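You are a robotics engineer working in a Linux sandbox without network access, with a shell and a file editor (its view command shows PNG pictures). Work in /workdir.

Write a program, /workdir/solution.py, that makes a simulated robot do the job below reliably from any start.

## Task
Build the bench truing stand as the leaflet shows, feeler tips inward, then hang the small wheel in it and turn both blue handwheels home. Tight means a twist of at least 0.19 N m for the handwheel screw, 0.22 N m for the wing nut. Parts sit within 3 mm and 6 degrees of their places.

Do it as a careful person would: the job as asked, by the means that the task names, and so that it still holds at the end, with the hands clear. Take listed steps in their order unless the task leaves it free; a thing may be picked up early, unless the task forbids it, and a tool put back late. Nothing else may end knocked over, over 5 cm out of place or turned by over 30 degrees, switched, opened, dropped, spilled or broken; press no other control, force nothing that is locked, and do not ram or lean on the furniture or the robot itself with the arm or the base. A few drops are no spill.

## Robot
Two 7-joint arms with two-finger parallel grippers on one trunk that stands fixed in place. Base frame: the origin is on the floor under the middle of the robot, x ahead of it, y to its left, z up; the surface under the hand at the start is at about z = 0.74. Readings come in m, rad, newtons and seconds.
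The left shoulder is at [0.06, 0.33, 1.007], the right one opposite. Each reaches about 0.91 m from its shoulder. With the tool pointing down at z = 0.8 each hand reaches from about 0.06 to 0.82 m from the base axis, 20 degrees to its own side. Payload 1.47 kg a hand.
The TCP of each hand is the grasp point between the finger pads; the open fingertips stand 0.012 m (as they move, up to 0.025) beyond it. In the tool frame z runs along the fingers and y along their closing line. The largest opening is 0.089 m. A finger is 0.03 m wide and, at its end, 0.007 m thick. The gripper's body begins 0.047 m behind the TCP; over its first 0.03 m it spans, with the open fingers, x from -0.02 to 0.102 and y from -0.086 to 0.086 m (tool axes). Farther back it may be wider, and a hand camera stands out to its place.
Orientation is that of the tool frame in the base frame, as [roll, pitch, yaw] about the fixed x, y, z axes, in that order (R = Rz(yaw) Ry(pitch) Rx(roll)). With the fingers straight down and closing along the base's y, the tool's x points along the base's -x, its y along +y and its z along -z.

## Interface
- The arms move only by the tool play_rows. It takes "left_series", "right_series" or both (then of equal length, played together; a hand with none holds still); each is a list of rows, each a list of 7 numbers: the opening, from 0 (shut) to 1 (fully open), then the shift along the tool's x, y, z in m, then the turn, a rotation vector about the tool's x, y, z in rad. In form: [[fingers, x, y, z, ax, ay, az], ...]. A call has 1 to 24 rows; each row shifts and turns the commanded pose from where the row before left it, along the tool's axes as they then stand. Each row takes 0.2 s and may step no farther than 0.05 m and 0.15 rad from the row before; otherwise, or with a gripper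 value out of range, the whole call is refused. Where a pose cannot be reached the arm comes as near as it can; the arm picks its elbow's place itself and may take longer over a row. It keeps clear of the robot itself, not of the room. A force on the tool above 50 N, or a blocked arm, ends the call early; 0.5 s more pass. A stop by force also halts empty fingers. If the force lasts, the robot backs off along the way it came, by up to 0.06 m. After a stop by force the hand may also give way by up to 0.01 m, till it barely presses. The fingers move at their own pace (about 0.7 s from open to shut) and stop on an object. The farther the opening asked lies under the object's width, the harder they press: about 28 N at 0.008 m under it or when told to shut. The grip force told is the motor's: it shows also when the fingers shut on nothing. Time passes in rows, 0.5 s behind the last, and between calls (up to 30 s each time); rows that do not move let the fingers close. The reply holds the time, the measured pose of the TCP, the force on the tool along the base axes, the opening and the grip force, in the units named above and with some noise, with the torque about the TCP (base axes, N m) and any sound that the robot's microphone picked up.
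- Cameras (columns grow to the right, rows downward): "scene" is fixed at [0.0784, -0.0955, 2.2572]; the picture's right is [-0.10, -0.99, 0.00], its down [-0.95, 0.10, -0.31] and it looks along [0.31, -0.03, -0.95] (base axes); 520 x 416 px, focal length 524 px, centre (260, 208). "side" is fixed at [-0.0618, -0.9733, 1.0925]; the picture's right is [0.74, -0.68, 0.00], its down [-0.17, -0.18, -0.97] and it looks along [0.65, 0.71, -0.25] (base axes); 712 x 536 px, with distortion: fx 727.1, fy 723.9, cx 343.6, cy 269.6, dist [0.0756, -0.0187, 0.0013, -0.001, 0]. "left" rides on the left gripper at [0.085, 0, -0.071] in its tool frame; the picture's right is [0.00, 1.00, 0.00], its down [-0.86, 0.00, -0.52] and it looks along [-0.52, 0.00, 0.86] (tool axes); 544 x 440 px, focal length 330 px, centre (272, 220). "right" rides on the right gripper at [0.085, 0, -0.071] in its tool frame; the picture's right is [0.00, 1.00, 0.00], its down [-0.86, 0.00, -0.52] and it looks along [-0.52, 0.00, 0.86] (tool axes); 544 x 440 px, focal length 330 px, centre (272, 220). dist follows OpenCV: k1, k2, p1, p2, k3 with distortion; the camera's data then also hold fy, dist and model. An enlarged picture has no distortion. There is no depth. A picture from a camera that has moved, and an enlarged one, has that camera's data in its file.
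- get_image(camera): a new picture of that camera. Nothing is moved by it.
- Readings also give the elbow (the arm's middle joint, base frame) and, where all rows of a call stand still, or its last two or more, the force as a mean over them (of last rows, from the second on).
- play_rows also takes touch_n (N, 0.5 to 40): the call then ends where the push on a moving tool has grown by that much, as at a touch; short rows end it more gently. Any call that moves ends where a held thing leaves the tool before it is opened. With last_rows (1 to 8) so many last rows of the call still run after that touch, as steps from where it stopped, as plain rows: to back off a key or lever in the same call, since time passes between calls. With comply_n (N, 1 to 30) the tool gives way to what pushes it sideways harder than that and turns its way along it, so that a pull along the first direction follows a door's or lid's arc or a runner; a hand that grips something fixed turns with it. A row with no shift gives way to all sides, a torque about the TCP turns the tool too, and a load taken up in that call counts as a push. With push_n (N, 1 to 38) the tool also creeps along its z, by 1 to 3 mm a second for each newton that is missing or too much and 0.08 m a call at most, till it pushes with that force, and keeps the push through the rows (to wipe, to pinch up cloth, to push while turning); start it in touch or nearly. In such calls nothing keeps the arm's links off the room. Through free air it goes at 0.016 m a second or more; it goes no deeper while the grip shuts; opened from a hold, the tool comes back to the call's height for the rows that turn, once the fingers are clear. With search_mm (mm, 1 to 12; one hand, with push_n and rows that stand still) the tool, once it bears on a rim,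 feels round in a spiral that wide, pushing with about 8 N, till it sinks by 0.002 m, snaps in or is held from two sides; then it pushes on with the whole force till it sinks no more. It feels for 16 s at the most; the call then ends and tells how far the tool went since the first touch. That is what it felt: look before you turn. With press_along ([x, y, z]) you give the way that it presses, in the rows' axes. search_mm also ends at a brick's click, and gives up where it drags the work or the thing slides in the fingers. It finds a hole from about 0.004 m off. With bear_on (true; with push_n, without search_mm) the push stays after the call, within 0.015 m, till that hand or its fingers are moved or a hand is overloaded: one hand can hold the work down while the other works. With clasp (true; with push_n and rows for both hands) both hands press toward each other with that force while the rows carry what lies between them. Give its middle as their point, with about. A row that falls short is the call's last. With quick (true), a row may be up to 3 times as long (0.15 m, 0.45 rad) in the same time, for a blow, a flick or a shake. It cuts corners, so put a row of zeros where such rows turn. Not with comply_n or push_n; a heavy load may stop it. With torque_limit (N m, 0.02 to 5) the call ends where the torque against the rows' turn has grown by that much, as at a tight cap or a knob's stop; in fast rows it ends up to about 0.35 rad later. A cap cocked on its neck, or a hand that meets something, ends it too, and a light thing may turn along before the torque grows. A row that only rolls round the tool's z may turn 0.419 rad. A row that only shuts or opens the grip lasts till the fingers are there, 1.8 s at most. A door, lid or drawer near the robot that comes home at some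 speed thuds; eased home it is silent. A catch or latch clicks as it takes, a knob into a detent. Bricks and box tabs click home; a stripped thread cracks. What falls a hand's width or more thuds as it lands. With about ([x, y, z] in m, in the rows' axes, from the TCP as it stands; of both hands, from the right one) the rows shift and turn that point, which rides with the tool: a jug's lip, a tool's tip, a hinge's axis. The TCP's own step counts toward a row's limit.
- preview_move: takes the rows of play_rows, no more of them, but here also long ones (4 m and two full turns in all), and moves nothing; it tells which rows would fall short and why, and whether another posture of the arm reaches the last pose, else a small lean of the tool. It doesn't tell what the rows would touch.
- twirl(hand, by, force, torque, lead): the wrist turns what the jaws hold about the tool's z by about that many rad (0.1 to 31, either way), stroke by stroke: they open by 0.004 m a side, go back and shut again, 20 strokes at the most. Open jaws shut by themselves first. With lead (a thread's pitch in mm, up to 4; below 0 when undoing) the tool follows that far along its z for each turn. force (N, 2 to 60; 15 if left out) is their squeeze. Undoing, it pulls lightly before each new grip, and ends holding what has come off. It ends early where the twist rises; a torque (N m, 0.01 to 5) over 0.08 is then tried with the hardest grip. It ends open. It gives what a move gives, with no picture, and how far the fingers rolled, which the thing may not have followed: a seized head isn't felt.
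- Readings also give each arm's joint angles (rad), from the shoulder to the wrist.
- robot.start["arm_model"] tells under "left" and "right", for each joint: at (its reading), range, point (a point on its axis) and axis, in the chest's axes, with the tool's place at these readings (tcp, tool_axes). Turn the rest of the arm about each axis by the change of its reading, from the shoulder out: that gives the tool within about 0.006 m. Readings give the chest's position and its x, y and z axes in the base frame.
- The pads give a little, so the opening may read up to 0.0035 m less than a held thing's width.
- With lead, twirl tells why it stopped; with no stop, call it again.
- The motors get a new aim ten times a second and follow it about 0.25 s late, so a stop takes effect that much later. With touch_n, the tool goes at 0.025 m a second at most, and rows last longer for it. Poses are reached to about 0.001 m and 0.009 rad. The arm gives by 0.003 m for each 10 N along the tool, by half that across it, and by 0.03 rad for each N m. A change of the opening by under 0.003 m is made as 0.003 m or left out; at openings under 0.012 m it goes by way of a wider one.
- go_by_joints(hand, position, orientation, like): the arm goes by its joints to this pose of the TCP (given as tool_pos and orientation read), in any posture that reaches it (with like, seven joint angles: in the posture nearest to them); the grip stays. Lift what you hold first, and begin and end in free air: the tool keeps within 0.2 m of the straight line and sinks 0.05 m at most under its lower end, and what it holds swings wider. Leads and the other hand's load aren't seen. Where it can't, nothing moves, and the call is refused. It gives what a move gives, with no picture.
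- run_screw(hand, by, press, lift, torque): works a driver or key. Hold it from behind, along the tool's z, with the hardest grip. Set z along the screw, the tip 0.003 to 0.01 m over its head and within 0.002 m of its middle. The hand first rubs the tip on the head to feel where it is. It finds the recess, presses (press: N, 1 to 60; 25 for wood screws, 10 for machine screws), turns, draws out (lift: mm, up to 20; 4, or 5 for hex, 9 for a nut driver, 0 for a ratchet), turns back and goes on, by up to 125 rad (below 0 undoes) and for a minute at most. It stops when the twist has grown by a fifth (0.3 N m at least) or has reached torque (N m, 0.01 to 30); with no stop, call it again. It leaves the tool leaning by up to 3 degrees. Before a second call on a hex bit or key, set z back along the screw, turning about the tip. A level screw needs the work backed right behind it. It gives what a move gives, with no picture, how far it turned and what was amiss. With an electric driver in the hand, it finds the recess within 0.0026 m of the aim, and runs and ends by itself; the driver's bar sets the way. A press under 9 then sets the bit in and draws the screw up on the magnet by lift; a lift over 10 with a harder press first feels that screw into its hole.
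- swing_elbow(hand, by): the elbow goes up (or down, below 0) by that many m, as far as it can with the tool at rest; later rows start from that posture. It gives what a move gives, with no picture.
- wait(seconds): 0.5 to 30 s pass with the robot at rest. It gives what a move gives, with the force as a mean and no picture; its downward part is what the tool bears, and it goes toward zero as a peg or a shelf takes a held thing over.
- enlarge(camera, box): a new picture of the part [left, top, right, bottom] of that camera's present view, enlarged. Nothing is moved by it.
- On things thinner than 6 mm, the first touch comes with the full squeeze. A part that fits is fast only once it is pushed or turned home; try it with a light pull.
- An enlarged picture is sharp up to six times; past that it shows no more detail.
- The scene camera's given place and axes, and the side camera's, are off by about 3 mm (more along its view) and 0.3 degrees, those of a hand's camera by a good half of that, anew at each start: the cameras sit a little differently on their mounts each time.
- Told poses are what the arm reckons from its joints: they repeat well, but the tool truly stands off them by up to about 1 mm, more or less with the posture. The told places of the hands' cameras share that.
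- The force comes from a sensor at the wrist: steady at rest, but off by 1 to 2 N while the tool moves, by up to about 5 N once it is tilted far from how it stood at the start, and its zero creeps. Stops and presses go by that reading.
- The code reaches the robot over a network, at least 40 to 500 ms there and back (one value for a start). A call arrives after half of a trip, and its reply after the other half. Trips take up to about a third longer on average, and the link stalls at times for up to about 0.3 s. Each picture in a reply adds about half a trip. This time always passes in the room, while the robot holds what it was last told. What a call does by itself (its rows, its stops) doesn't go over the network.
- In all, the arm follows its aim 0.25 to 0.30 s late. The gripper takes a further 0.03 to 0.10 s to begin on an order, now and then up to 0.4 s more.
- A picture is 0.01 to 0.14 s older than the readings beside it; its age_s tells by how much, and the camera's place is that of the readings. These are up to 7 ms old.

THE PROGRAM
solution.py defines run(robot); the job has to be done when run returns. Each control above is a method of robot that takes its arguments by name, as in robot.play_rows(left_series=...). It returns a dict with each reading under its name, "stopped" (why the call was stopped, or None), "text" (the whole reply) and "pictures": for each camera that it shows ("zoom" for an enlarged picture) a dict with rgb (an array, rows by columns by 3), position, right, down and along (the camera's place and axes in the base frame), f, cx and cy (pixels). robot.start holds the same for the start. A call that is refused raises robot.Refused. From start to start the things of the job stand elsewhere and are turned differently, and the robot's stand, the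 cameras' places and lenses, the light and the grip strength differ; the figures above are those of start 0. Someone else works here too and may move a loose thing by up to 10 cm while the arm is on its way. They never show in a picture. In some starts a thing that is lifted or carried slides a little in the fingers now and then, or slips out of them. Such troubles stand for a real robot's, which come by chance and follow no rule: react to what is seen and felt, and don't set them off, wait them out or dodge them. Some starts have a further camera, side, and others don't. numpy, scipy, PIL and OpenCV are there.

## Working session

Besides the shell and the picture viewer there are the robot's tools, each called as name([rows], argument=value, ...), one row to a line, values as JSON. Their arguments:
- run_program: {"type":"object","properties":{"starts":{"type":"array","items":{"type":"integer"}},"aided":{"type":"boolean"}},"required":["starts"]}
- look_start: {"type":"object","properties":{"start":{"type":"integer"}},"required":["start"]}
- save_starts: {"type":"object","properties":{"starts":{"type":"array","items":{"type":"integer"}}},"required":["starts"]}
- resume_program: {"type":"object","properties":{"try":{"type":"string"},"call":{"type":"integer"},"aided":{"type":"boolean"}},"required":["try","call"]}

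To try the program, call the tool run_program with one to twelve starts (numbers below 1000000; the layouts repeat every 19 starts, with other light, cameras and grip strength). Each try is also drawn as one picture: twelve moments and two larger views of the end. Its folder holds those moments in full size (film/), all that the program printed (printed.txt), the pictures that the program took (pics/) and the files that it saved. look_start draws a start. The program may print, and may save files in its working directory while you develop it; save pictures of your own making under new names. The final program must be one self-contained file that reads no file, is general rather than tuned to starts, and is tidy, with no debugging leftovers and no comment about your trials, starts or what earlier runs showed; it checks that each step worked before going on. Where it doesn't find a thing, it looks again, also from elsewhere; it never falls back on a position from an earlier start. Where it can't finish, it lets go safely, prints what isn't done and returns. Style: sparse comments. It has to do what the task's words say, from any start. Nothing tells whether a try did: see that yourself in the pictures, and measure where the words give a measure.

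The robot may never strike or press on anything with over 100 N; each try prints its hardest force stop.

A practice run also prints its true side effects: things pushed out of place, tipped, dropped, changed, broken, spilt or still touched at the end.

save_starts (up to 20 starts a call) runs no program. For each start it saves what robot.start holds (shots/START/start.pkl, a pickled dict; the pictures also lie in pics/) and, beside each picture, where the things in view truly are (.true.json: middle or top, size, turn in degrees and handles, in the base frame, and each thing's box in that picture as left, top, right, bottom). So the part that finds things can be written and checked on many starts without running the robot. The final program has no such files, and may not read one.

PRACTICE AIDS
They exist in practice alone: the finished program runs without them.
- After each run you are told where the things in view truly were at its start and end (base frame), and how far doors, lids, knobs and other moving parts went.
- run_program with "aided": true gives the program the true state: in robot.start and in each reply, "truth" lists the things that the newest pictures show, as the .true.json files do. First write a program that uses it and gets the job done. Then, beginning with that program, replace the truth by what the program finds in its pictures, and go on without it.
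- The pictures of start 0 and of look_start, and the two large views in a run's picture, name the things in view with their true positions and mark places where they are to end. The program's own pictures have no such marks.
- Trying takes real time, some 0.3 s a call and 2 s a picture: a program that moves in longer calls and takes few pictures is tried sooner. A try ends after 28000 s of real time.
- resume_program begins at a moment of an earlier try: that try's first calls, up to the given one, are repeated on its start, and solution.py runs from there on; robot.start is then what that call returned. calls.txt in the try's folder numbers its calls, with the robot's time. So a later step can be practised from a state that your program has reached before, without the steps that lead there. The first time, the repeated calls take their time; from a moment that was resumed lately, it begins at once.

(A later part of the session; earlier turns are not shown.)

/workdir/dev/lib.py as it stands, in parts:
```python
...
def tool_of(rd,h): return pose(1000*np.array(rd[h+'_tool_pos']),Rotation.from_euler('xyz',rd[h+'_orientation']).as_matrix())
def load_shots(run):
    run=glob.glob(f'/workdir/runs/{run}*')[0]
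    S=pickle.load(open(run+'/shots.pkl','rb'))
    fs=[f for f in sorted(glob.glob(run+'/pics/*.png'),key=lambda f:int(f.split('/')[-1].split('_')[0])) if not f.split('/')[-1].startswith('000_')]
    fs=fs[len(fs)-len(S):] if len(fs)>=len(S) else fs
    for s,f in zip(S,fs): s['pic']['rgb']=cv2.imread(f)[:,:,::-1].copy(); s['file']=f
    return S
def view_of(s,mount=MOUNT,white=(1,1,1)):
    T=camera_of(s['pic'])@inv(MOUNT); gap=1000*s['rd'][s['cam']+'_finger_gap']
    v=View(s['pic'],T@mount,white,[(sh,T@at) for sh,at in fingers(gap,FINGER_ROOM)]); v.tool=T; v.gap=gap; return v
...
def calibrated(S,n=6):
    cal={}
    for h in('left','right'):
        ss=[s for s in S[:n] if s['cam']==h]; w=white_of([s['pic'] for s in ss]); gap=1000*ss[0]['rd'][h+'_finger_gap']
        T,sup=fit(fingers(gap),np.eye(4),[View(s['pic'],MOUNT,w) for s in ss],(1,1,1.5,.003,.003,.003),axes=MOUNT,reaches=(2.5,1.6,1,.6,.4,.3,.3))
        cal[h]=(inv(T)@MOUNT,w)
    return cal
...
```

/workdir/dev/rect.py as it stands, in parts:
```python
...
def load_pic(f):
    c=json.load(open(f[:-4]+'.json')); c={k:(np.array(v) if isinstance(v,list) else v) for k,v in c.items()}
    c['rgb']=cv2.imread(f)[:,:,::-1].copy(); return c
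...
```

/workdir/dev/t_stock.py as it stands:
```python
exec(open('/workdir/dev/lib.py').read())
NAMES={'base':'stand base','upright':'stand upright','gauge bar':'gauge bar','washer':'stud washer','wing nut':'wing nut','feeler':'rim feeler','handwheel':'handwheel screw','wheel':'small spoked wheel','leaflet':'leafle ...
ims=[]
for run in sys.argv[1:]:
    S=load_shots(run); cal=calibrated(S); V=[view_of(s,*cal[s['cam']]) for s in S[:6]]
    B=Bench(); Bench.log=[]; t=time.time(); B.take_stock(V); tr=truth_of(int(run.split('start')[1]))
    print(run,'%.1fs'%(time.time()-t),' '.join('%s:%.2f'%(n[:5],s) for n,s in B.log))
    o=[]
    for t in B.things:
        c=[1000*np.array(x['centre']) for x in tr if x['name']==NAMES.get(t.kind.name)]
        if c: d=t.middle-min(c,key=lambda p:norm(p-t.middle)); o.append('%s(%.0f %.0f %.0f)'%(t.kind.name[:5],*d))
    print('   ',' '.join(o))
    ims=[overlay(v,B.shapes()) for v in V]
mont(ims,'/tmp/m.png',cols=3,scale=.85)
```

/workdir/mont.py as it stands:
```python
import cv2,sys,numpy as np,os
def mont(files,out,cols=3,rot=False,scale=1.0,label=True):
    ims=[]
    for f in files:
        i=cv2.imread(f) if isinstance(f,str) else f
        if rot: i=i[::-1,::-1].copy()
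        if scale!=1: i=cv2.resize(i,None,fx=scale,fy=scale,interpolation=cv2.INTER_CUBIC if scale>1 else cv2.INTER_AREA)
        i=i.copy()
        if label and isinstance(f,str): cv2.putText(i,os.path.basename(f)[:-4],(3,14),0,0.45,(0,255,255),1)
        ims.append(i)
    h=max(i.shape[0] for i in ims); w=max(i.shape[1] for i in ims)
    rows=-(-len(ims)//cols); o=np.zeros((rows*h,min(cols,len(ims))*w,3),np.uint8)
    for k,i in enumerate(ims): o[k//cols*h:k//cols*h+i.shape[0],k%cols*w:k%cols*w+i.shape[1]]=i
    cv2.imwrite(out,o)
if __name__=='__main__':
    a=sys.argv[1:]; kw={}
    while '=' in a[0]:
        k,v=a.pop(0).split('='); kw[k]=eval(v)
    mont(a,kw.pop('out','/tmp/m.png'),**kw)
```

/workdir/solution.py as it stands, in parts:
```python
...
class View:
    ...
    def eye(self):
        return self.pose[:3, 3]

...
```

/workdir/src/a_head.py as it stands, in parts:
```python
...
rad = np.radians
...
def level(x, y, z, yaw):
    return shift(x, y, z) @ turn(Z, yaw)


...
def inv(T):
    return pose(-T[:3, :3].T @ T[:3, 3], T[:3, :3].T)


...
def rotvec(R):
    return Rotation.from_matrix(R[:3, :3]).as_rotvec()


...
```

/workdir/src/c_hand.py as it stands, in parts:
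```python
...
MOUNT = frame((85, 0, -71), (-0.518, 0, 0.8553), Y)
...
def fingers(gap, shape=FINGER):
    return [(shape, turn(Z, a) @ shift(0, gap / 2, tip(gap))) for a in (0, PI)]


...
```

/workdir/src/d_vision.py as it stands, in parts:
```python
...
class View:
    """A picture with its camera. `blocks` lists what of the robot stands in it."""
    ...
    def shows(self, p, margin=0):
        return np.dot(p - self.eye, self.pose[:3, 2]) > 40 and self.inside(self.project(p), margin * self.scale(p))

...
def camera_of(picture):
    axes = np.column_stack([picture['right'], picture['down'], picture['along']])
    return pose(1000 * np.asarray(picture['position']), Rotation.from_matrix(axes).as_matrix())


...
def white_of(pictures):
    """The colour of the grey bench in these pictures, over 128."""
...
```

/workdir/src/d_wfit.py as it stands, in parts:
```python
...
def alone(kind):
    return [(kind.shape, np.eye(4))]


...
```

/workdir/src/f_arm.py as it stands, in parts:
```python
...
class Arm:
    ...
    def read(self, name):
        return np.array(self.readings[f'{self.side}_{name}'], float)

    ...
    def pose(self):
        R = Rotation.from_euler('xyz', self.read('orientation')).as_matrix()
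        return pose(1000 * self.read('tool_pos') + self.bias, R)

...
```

View /tmp/m.png

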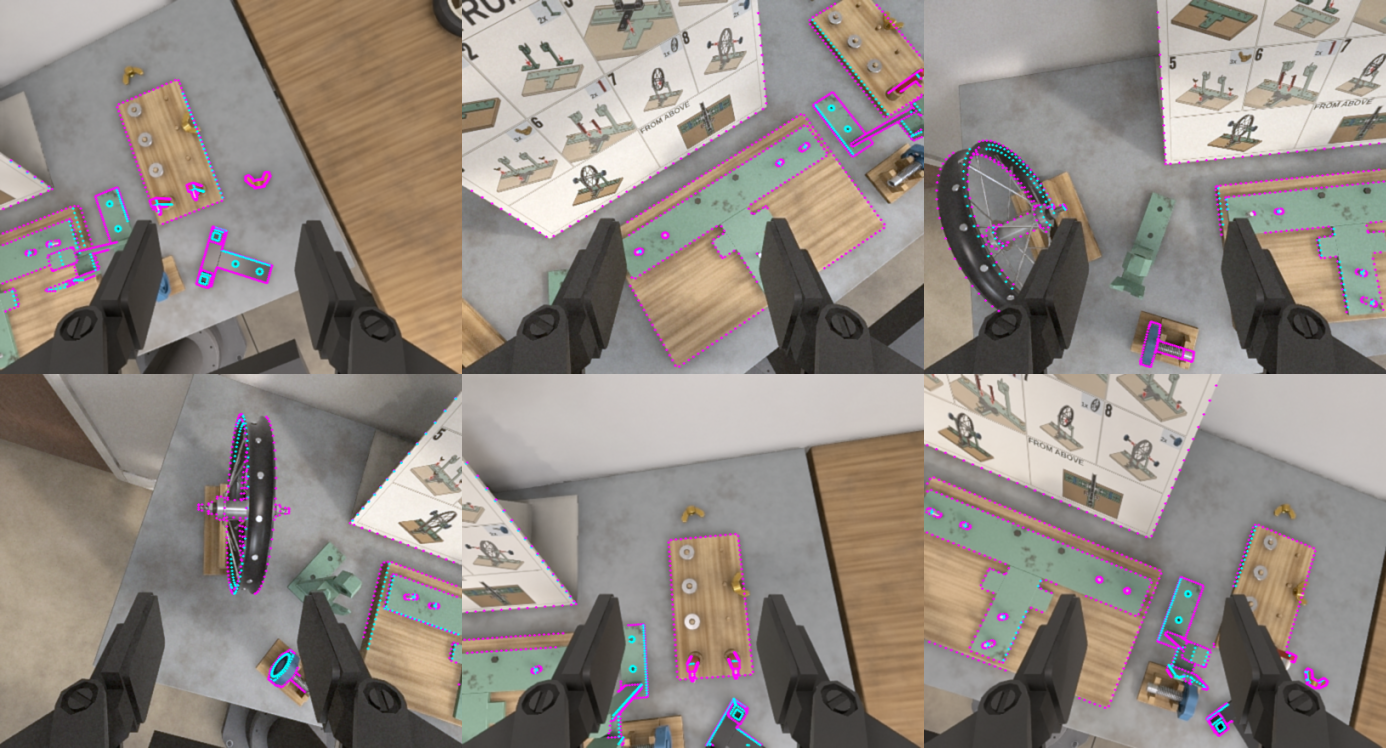

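```bash
cd /workdir; cat > /tmp/a.py <<'E'
exec(open('/workdir/dev/lib.py').read())
for run,b in (('007_start0',level(550,-122,740,rad(-86))),('007_start1',level(369,45,740,rad(-91))),('007_start3',level(426,-20,740,rad(-93)))):
  S=load_shots(run); cal=calibrated(S)
  for s in S:
    v=view_of(s,*cal[s['cam']])
    T,sup=fit(alone(BASE),b,[v],(10,10,.1,.001,.001,.1),reaches=(6,4,3,2,1,.7))
    print(run,s['cam'],s['pic'].get('age_s'),(T-b)[:3,3],round(sup,2), (camera_of(s['pic'])-tool_of(s['rd'],s['cam'])@MOUNT)[:3,3], np.degrees(rotvec(inv(camera_of(s['pic']))@tool_of(s['rd'],s['cam'])@MOUNT)))
E
python3 /tmp/a.py; python3 -m cProfile -s tottime dev/t_stock.py 007_start3 | head -22 | cut -c1-150
```

```text
007_start0 right 0.075 [5.98 0.18 0.01] 0.73 [ 0.7  -0.92 -0.46] [-0.07  0.12  0.  ]
007_start0 left 0.104 [ 0.13 -0.23 -0.04] 0.81 [-0.34  0.3  -0.76] [-0.07  0.09  0.05]
007_start0 left 0.091 [ 0.28 -0.09 -0.01] 0.86 [-0.53 -0.06 -1.13] [-0.13  0.05  0.04]
007_start0 left 0.097 [ 0.54  0.63 -0.  ] 0.82 [ 0.14 -0.42 -1.66] [-0.05  0.14  0.03]
007_start0 right 0.107 [ 5.24 -0.08  0.01] 0.77 [ 0.74 -0.88 -0.54] [-0.16  0.08  0.05]
007_start0 right 0.09 [4.14 1.09 0.01] 0.83 [ 0.83 -0.26 -1.15] [-0.11  0.05  0.06]
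007_start1 right 0.108 [ 3.22 -1.59 -0.  ] 0.52 [-0.46  0.32 -1.16] [-0.06 -0.06  0.04]
007_start1 left 0.088 [ 0.21  0.22 -0.02] 0.8 [ 0.86 -0.4  -0.86] [-0.1   0.1  -0.09]
007_start1 left 0.089 [-0.55 -1.63 -0.  ] 0.78 [ 0.86 -0.71 -0.87] [-0.15  0.14  0.02]
007_start1 left 0.09 [-0.55 -0.09 -0.  ] 0.79 [ 1.    0.25 -0.79] [-0.09  0.13 -0.03]
007_start1 right 0.08 [ 3.48 -0.12  0.  ] 0.46 [-1.48  0.59 -1.99] [-0.15  0.09 -0.  ]
007_start1 right 0.111 [ 1.73 -0.55 -0.  ] 0.66 [-0.29 -0.09 -0.75] [-0.1   0.05 -0.04]
007_start3 right 0.026 [-0.26 -1.5  -0.  ] 0.68 [ 0.32 -0.1  -0.48] [-0.08 -0.1   0.16]
007_start3 left 0.036 [-0.34 -0.91 -0.05] 0.83 [ 0.4   0.21 -0.6 ] [-0.13  0.05 -0.09]
007_start3 left 0.046 [-0.14 -0.43 -0.  ] 0.81 [ 0.08 -0.1  -1.25] [-0.06  0.03  0.04]
007_start3 left 0.031 [ 0.12 -0.64 -0.  ] 0.81 [-0.03  0.55 -1.  ] [-0.15 -0.01  0.02]
007_start3 right 0.04 [-0.89 -1.67 -0.  ] 0.73 [-0.26 -0.64 -0.51] [-0.25  0.03  0.06]
007_start3 right 0.03 [ 0.46 -1.8  -0.03] 0.82 [ 0.33 -0.74 -0.3 ] [-0.07  0.1   0.12]
007_start3 53.5s base:0.83 leafl:0.91 uprig:0.57 wheel:0.51 handw:0.50 feele:0.53 feele:0.41 tray:0.81 gauge:0.55 wing :0.56
    base(-0 -1 0) leafl(-18 1 4) uprig(0 -1 -0) wheel(-0 -0 -0) handw(1 -0 -0) feele(1 -0 -4) feele(0 1 -7) gauge(1 -1 -0) wing (2 -1 -0)
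         5218445 function calls (5203770 primitive calls) in 56.302 seconds

   Ordered by: internal time

   ncalls  tottime  percall  cumtime  percall filename:lineno(function)
     3578   19.880    0.006   19.880    0.006 {matchTemplate}
     3335    2.796    0.001    8.977    0.003 d_vision.py:110(match_edges)
      104    2.410    0.023   34.246    0.329 d_wfit.py:65(sweep)
   112094    2.299    0.000    2.299    0.000 {method 'reduce' of 'numpy.ufunc' objects}
    15666    1.922    0.000    1.922    0.000 {remap}
    68571    1.820    0.000    1.916    0.000 d_vision.py:19(project)
    45125    1.433    0.000    1.845    0.000 d_vision.py:26(on_plane)
   110058    1.209    0.000    1.281    0.000 a_head.py:62(apply)
    11678    1.113    0.000    2.497    0.000 b_shape.py:125(hides)
    17974    0.950    0.000    1.224    0.000 _index_tricks_impl.py:344(__getitem__)
     3798    0.917    0.000    0.917    0.000 {GaussianBlur}
      252    0.852    0.003   15.582    0.062 d_wfit.py:1(fit)
     4586    0.787    0.000    6.825    0.001 d_wfit.py:39(silhouette)
     7959    0.761    0.000    0.881    0.000 a_head.py:44(turn)
    83328    0.633    0.000    0.704    0.000 _methods.py:98(_clip)
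```

```bash
cd /workdir; cat > /tmp/a.py <<'E'
exec(open('/workdir/dev/lib.py').read())
b=level(550,-122,740,rad(-86))
L=pickle.load(open('/workdir/runs/005_start0/log.pkl','rb'))
for h,rd,c in L:
    if c['f']<335:
        s=dict(pic=c,rd=rd,cam=h); v=view_of(s,MOUNT,(1.06,1.02,.9))
        if v.shows(b[:3,3]):
            T,sup=fit(alone(BASE),b,[v],(10,10,.1,.001,.001,.1),reaches=(6,4,3,2,1,.7))
            print(h,v.eye,v.pose[:3,1],(T-b)[:3,3],round(sup,2))
for run in('007_start0','007_start1','007_start2','007_start3'):
  S=load_shots(run)
  for h in('left','right'):
    ss=[s for s in S if s['cam']==h]; w=white_of([s['pic'] for s in ss]); gap=1000*ss[0]['rd'][h+'_finger_gap']
    T,sup=fit(fingers(gap),np.eye(4),[View(s['pic'],MOUNT,w) for s in ss],(3,3,3,.03,.03,.03),axes=MOUNT,reaches=(2.5,1.6,1,.6,.4,.3,.3))
    d=inv(MOUNT)@inv(T)@MOUNT; print(run,h,d[:3,3],np.degrees(rotvec(d)),round(sup,2),[ss[0]['pic'][k] for k in('f','cx','cy')])
E
python3 /tmp/a.py
```

```text
left [ 430.1  -79.  1153. ] [0.97 0.01 0.23] [ 1.31 -0.29 -0.03] 0.76
left [399.1 -49.7 998.7] [0.84 0.16 0.52] [ 1.76  0.2  -0.04] 0.74
left [ 449.7   99.9 1048.5] [ 0.67 -0.44  0.6 ] [ 0.74 -0.64 -0.01] 0.72
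left [ 501.3  116.1 1073.3] [ 0.34 -0.71  0.62] [ 0.48 -1.41 -0.01] 0.76
left [ 501.4  115.1 1073.1] [ 0.34 -0.71  0.62] [ 0.56 -1.4  -0.02] 0.77
left [ 501.4  115.1 1073.1] [ 0.34 -0.71  0.62] [ 0.56 -1.42 -0.02] 0.77
left [ 500.6  301.  1099.7] [ 0.52 -0.57  0.63] [ 1.81 -1.39 -0.01] 0.79
left [ 546.2  449.9 1127.5] [ 0.72 -0.23  0.65] [ 2.08 -1.48 -0.  ] 0.85
right [ 568.3 -404.9 1123.5] [ 0.99 -0.    0.16] [2.18 0.58 0.02] 0.76
right [ 450.3 -200.5 1099.9] [ 0.95 -0.07  0.29] [ 1.25 -0.07  0.03] 0.73
right [ 451.  -330.5 1097.7] [0.67 0.51 0.54] [ 1.06 -0.35  0.  ] 0.69
right [ 559.5 -330.7 1119.6] [-0.    0.86  0.51] [ 2.63 -1.06 -0.03] 0.78
right [ 560.7 -250.5 1148.8] [-0.58  0.78  0.21] [ 2.22  0.34 -0.02] 0.78
right [ 740.9 -550.8 1120. ] [-0.63  0.52  0.58] [ 2.37 -2.11 -0.01] 0.55
007_start0 left [-0.22  0.18 -1.11] [0.8  0.07 0.05] 0.62 [329.8, 272.0, 220.0]
007_start0 right [0.2  0.07 1.43] [-0.   -0.02 -0.14] 0.61 [329.8, 272.0, 220.0]
007_start1 left [ 0.23  1.5  -1.05] [ 0.11 -0.05 -0.05] 0.61 [329.8, 272.0, 220.0]
007_start1 right [ 0.19  0.51 -1.23] [ 0.7  -0.14  0.03] 0.61 [329.8, 272.0, 220.0]
007_start2 left [-0.49  0.07  1.09] [ 0.21 -0.04 -0.  ] 0.64 [329.8, 272.0, 220.0]
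007_start2 right [-0.65  2.41 -3.03] [ 1.51  0.51 -0.04] 0.6 [329.8, 272.0, 220.0]
007_start3 left [0.1  1.25 0.45] [ 0.26 -0.01  0.03] 0.64 [329.8, 272.0, 220.0]
007_start3 right [ 0.29  0.49 -0.58] [ 0.35  0.25 -0.18] 0.63 [329.8, 272.0, 220.0]
```

```bash
cd /workdir; cat > /tmp/a.py <<'E'
exec(open('/workdir/dev/lib.py').read())
from rect import load_pic
for h in('left','right'):
  for f in ('shots/0','runs/004_start0','runs/005_start0','runs/006_start0','runs/007_start0'):
    c=load_pic(f'/workdir/{f}/pics/000_{h}.png'); w=white_of([c])
    T,sup=fit(fingers(88.8),np.eye(4),[View(c,MOUNT,w)],(3,3,3,.0003,.0003,.003),axes=MOUNT,reaches=(2.5,1.6,1,.6,.4,.3,.3))
    d=inv(MOUNT)@inv(T)@MOUNT; print(f,h,d[:3,3],np.degrees(rotvec(d)),round(sup,2),c['f'],c['position'])
E
python3 /tmp/a.py
```

```text
shots/0 left [-0.03 -1.26 -0.5 ] [0.   0.   0.08] 0.74 329.8 [ 0.38 -0.02  1.16]
runs/004_start0 left [-0.03 -1.26 -0.5 ] [0.   0.   0.08] 0.74 329.8 [ 0.38 -0.02  1.16]
runs/005_start0 left [-0.03 -1.26 -0.5 ] [0.   0.   0.08] 0.74 329.8 [ 0.38 -0.02  1.16]
runs/006_start0 left [-0.03 -1.26 -0.5 ] [0.   0.   0.08] 0.74 329.8 [ 0.38 -0.02  1.16]
runs/007_start0 left [-0.03 -1.26 -0.5 ] [0.   0.   0.08] 0.74 329.8 [ 0.38 -0.02  1.16]
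shots/0 right [0.21 0.13 1.45] [-0.   -0.   -0.09] 0.73 329.8 [ 0.32 -0.5   1.1 ]
runs/004_start0 right [0.21 0.13 1.45] [-0.   -0.   -0.09] 0.73 329.8 [ 0.32 -0.5   1.1 ]
runs/005_start0 right [0.21 0.13 1.45] [-0.   -0.   -0.09] 0.73 329.8 [ 0.32 -0.5   1.1 ]
runs/006_start0 right [0.21 0.13 1.45] [-0.   -0.   -0.09] 0.73 329.8 [ 0.32 -0.5   1.1 ]
runs/007_start0 right [0.21 0.13 1.45] [-0.   -0.   -0.09] 0.73 329.8 [ 0.32 -0.5   1.1 ]
```

```bash
cd /workdir; ls; wc -l src/*.py dev/*.py; cat src/a_head.py src/b_shape.py src/c_hand.py
```

```text
__pycache__
build.py
dev
mont.py
motion.py
pics
runs
shots
show_truth.py
solution.py
src
start0
   96 src/a_head.py
  137 src/b_shape.py
   32 src/c_hand.py
  126 src/c_parts.py
  149 src/d_vision.py
  112 src/d_wfit.py
   75 src/e_chain.py
  206 src/f_arm.py
  114 src/g_bench.py
  104 dev/calib.py
   35 dev/lib.py
   45 dev/models0.py
   18 dev/rec.py
   29 dev/rect.py
   22 dev/t_chain.py
   14 dev/t_stock.py
   52 dev/x1.py
   18 dev/x2.py
 1384 total
"""Builds the bench truing stand, hangs the wheel in it and turns the handwheels home.

Lengths are in mm and poses are 4x4 matrices in the base frame; only the robot's own calls use metres.
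"""
import itertools

import cv2
import numpy as np
from scipy.spatial.transform import Rotation

TABLE = 740.0
X, Y, Z = np.eye(3)
PI = np.pi
rad = np.radians


class Trouble(Exception):
    """A step did not work."""


# ---------------------------------------------------------------- poses

def unit(v):
    v = np.asarray(v, float)
    return v / max(np.linalg.norm(v), 1e-9)


def norm(v):
    return float(np.linalg.norm(v))


def pose(p=(0, 0, 0), R=None):
    T = np.eye(4)
    T[:3, 3] = p
    if R is not None:
        T[:3, :3] = R
    return T


def shift(x=0.0, y=0.0, z=0.0):
    return pose((x, y, z))


def turn(axis, angle=1.0):
    return pose(R=Rotation.from_rotvec(np.asarray(axis, float) * angle).as_matrix())


def level(x, y, z, yaw):
    return shift(x, y, z) @ turn(Z, yaw)


def frame(p, z, x):
    z = unit(z)
    x = unit(x - z * np.dot(x, z))
    return pose(p, np.column_stack([x, np.cross(z, x), z]))


def inv(T):
    return pose(-T[:3, :3].T @ T[:3, 3], T[:3, :3].T)


def apply(T, P):
    return np.asarray(P, float) @ T[:3, :3].T + T[:3, 3]


def rotvec(R):
    return Rotation.from_matrix(R[:3, :3]).as_rotvec()


def yaw_of(v):
    return float(np.arctan2(v[1], v[0]))


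def heading(yaw):
    return np.array([np.cos(yaw), np.sin(yaw), 0.0])


def wrap(a, period=2 * PI):
    return (a + period / 2) % period - period / 2


def angle(a, b):
    return float(np.arccos(np.clip(np.dot(unit(a), unit(b)), -1, 1)))


def moved(T, d):
    return pose(T[:3, 3] + d, T[:3, :3])


def turned(T, rv, point):
    return pose(point) @ turn(rv) @ pose(-np.asarray(point)) @ T


def apart(A, B):
    return norm(A[:3, 3] - B[:3, 3]), norm(rotvec(A[:3, :3].T @ B[:3, :3]))


# ---------------------------------------------------------------- shapes

ALONG_X = frame((0, 0, 0), X, Y)
ALONG_Y = frame((0, 0, 0), -Y, X)


class Piece:
    """A convex solid and its edges: rows of start, end, the two faces' normals, and 'only as outline'."""

    def __init__(self, corners, planes, edges, colour, hull=None):
        self.corners, self.planes, self.edges, self.colour, self.hull = corners, planes, edges, colour, hull


def block(x0, x1, y0, y1, z0, z1):
    """A box, as the matrix that maps the cube from -1 to 1 onto it."""
    return pose(((x0 + x1) / 2, (y0 + y1) / 2, (z0 + z1) / 2), np.diag([x1 - x0, y1 - y0, z1 - z0]) / 2)


def room(moving, fixed, cap=40.0):
    """For each of the moving boxes about the least distance from the fixed ones; below 0 where they overlap."""
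    A = moving.reshape(-1, 4, 4)
    least = np.full(len(A), cap)
    span = np.abs(A[:, :3, :3]).sum(2)[:, None] + np.abs(fixed[:, :3, :3]).sum(2)
    i, j = np.nonzero((np.abs(A[:, None, :3, 3] - fixed[:, :3, 3]) - span).max(2) < cap)
    A, B = A[i, :3], fixed[j, :3]
    a, b = A[:, :, :3].transpose(0, 2, 1), B[:, :, :3].transpose(0, 2, 1)
    axes = np.concatenate([a, b, np.cross(a[:, :, None], b[:, None]).reshape(-1, 9, 3) + 1e-6], 1)
    axes /= np.linalg.norm(axes, axis=2, keepdims=True)
    sides = np.abs(axes @ np.concatenate([B[:, :, 3:] - A[:, :, 3:], A[:, :, :3], B[:, :, :3]], 2))
    np.minimum.at(least, i, (sides[..., 0] - sides[..., 1:].sum(2)).max(1))
    return least.reshape(moving.shape[:-2])


def prism(outline, z0, z1, colour, T=None, taper=1.0, upper=None, smooth=False, drawn=True):
    T = np.eye(4) if T is None else T
    outline = np.asarray(outline, float)
    n, middle, after = len(outline), outline.mean(0), np.roll(outline, -1, 0)
    upper = middle + (outline - middle) * taper if upper is None else np.asarray(upper, float)
    if np.sum(outline[:, 0] * after[:, 1] - outline[:, 1] * after[:, 0]) < 0:
        outline, upper = outline[::-1], upper[::-1]
    low, top = apply(T, np.c_[outline, np.full(n, z0)]), apply(T, np.c_[upper, np.full(n, z1)])
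    low2, top2 = np.roll(low, -1, 0), np.roll(top, -1, 0)
    sides = np.cross(low2 - low, top - low)
    sides /= np.linalg.norm(sides, axis=1)[:, None]
    up = np.tile(T[:3, 2], (n, 1))
    normals, on = np.vstack([sides, -up[0], up[0]]), np.vstack([low, low[0], top[0]])
    edges = np.vstack([np.c_[low, low2, sides, -up, np.zeros(n)], np.c_[top, top2, sides, up, np.zeros(n)],
                       np.c_[low, top, sides, np.roll(sides, 1, 0), np.full(n, smooth)]])
    (x0, y0), (x1, y1) = outline.min(0), outline.max(0)
    return Piece(np.vstack([low, top]), np.c_[normals, np.sum(normals * on, 1)], edges[:3 * n * drawn], colour,
                 T @ block(x0, x1, y0, y1, z0, z1))


def oblong(x0, x1, y0, y1):
    return [(x0, y0), (x1, y0), (x1, y1), (x0, y1)]


def box(x0, x1, y0, y1, z0, z1, colour, **more):
    return prism(oblong(x0, x1, y0, y1), z0, z1, colour, **more)


def circle(r, n, x=0.0, y=0.0, phase=0.0):
    a = phase + np.arange(n) * 2 * PI / n
    return np.c_[x + r * np.cos(a), y + r * np.sin(a)]


def rod(r, z0, z1, colour, x=0.0, y=0.0, n=20, **more):
    return prism(circle(r * (1 + 3.3 / n ** 2), n, x, y), z0, z1, colour, smooth=True, **more)


def mark(outline, z, colour, T=None, facing=1):
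    """The rim of a hole in a flat face."""
    T = np.eye(4) if T is None else T
    a = apply(T, np.c_[outline, np.full(len(outline), z)])
    up = np.tile(facing * T[:3, 2], (len(a), 1))
    return Piece(a[:0], None, np.c_[a, np.roll(a, -1, 0), up, up, np.zeros(len(a))], colour)


def hoop(r0, r1, half, colour, n=36):
    pieces, a = [], np.arange(n + 1) * 2 * PI / n
    grow = 1 + 3.3 / n ** 2
    for i in range(n):
        u, v = np.array([np.cos(a[i:i + 2]), np.sin(a[i:i + 2])]).T * grow
        piece = prism([r0 * u, r1 * u, r1 * v, r0 * v], -half, half, colour)
        piece.edges = piece.edges[[1, 3, 5, 7]]
        pieces.append(piece)
    return pieces


class Shape:
    """A thing made of convex pieces, with points along its edges."""

    def __init__(self, pieces, step=4.0):
        self.solids = [p for p in pieces if p.planes is not None]
        self.planes = np.vstack([p.planes for p in self.solids])
        self.starts = np.cumsum([0] + [len(p.planes) for p in self.solids[:-1]])
        self.corners = np.vstack([p.corners for p in self.solids])
        self.middle = (self.corners.min(0) + self.corners.max(0)) / 2
        self.radius = np.linalg.norm(self.corners - self.middle, axis=1).max()
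        self.colour = pieces[0].colour
        edges = np.vstack([p.edges for p in pieces])
        colours = np.concatenate([[p.colour] * len(p.edges) for p in pieces])
        length = np.linalg.norm(edges[:, 3:6] - edges[:, :3], axis=1)
        count = np.maximum(1, np.round(length / step)).astype(int)
        self.index = np.repeat(np.arange(len(edges)), count)
        self.share = np.concatenate([(np.arange(k) + 0.5) / k for k in count])
        e = edges[self.index]
        P, n1, n2 = e[:, :3] + self.share[:, None] * (e[:, 3:6] - e[:, :3]), e[:, 6:9], e[:, 9:12]
        sharp = np.sum(n1 * n2, 1) < 0.5
        beyond = self.depth(P + 0.4 * (n1 + n2)) < 0
        seam = (self.depth(P + 0.4 * n1 - 0.15 * n2) < 0) | (self.depth(P + 0.4 * n2 - 0.15 * n1) < 0)
        keep = ~(sharp & seam & ~beyond) & (self.depth(P) > -0.3)
        self.index, self.share, e = self.index[keep], self.share[keep], e[keep]
        self.points, self.n1, self.n2, self.smooth = P[keep], n1[keep], n2[keep], e[:, 12] > 0
        self.tangents = (e[:, 3:6] - e[:, :3]) / length[self.index, None]
        self.weights = np.minimum(1.0, (length / count)[self.index] / step)
        self.colours = colours[self.index]

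    def depth(self, P):
        """About the distance of each point from the surface; below 0 inside."""
        d = P @ self.planes[:, :3].T - self.planes[:, 3]
        return np.maximum.reduceat(d, self.starts, axis=1).min(1)

    def hides(self, eye, P):
        ray = P - eye
        t = np.clip(ray @ (self.middle - eye) / np.sum(ray * ray, 1), 0, 1)
        near = np.linalg.norm(eye + t[:, None] * ray - self.middle, axis=1) < self.radius
        hidden = np.zeros(len(P), bool)
        if near.any():
            rate = (ray[near] @ self.planes[:, :3].T).astype(np.float32)
            t = (self.planes[:, 3] - self.planes[:, :3] @ eye).astype(np.float32) / np.where(rate == 0, 1e-9, rate)
            enter = np.maximum.reduceat(np.where(rate < 0, t, 0), self.starts, axis=1)
            leave = np.minimum.reduceat(np.where(rate >= 0, t, 1), self.starts, axis=1)
            hidden[near] = (enter < leave).any(1)
        return hidden

# ---------------------------------------------------------------- the hand

WIDEST = 88.8
MOUNT = frame((85, 0, -71), (-0.518, 0, 0.8553), Y)
FINGER = Shape([box(-14.6, 14.6, 0, 2.24, -46, -3.5, 'black'),
                box(-14.6, 14.6, 0, 2.24, -3.5, -1.6, 'black', upper=oblong(-12.7, 12.7, 0, 2.24)),
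                box(-15.26, 15.26, 2.24, 8.47, -47, -2.3, 'black', upper=oblong(-15.26, 15.26, 2.24, 6.88)),
                box(-15.26, 15.26, 2.24, 6.88, -2.3, 0, 'black', upper=oblong(-13, 13, 2.24, 6.88)),
                box(-7.1, 7.1, 2.24, 14.15, -47, -11.4, 'black'),
                box(-17, 17, -1, 30, -80, -46, 'black', drawn=False)], 2.0)
FINGER_ROOM = Shape([box(-17, 17, -1, 9.5, -50, 1, 'black'), box(-9, 9, 0, 16, -50, -9, 'black'),
                     box(-18, 18, -1, 50, -85, -46, 'black')], 50)


def tip(gap):
    """How far the fingertips stand beyond the TCP."""
    return np.sqrt(55 ** 2 - (gap / 2 - 8.935) ** 2) - 30.04


def fingers(gap, shape=FINGER):
    return [(shape, turn(Z, a) @ shift(0, gap / 2, tip(gap))) for a in (0, PI)]


def hand_hull(gap):
    """Boxes round the hand; the first four are the fingers, the others carry a margin."""
    t, a, knuckle = tip(gap), gap / 2, 54 + 0.45 * gap - 0.0009 * gap ** 2
    pair = [block(-15.3, 15.3, a, a + 7.5, t - 47, t), block(-7, 7, a, a + 14, t - 47, t - 11)]
    return np.array([*pair, *(turn(Z, PI) @ pair),
                     block(-16, 16, -a - 25, a + 25, -60, t - 47), block(-12, 12, -knuckle, knuckle, -90, t - 55),
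                     block(-27, 27, -52, 52, -120, -45), block(-38, 38, -48, 48, -180, -100),
                     block(-57, 0, -18, 18, -118, -78), block(-41, 41, -41, 41, -292, -180),
                     MOUNT @ block(-15, 15, -15, 15, -27, 3), block(30, 88, -8, 8, -127, -84)])
```

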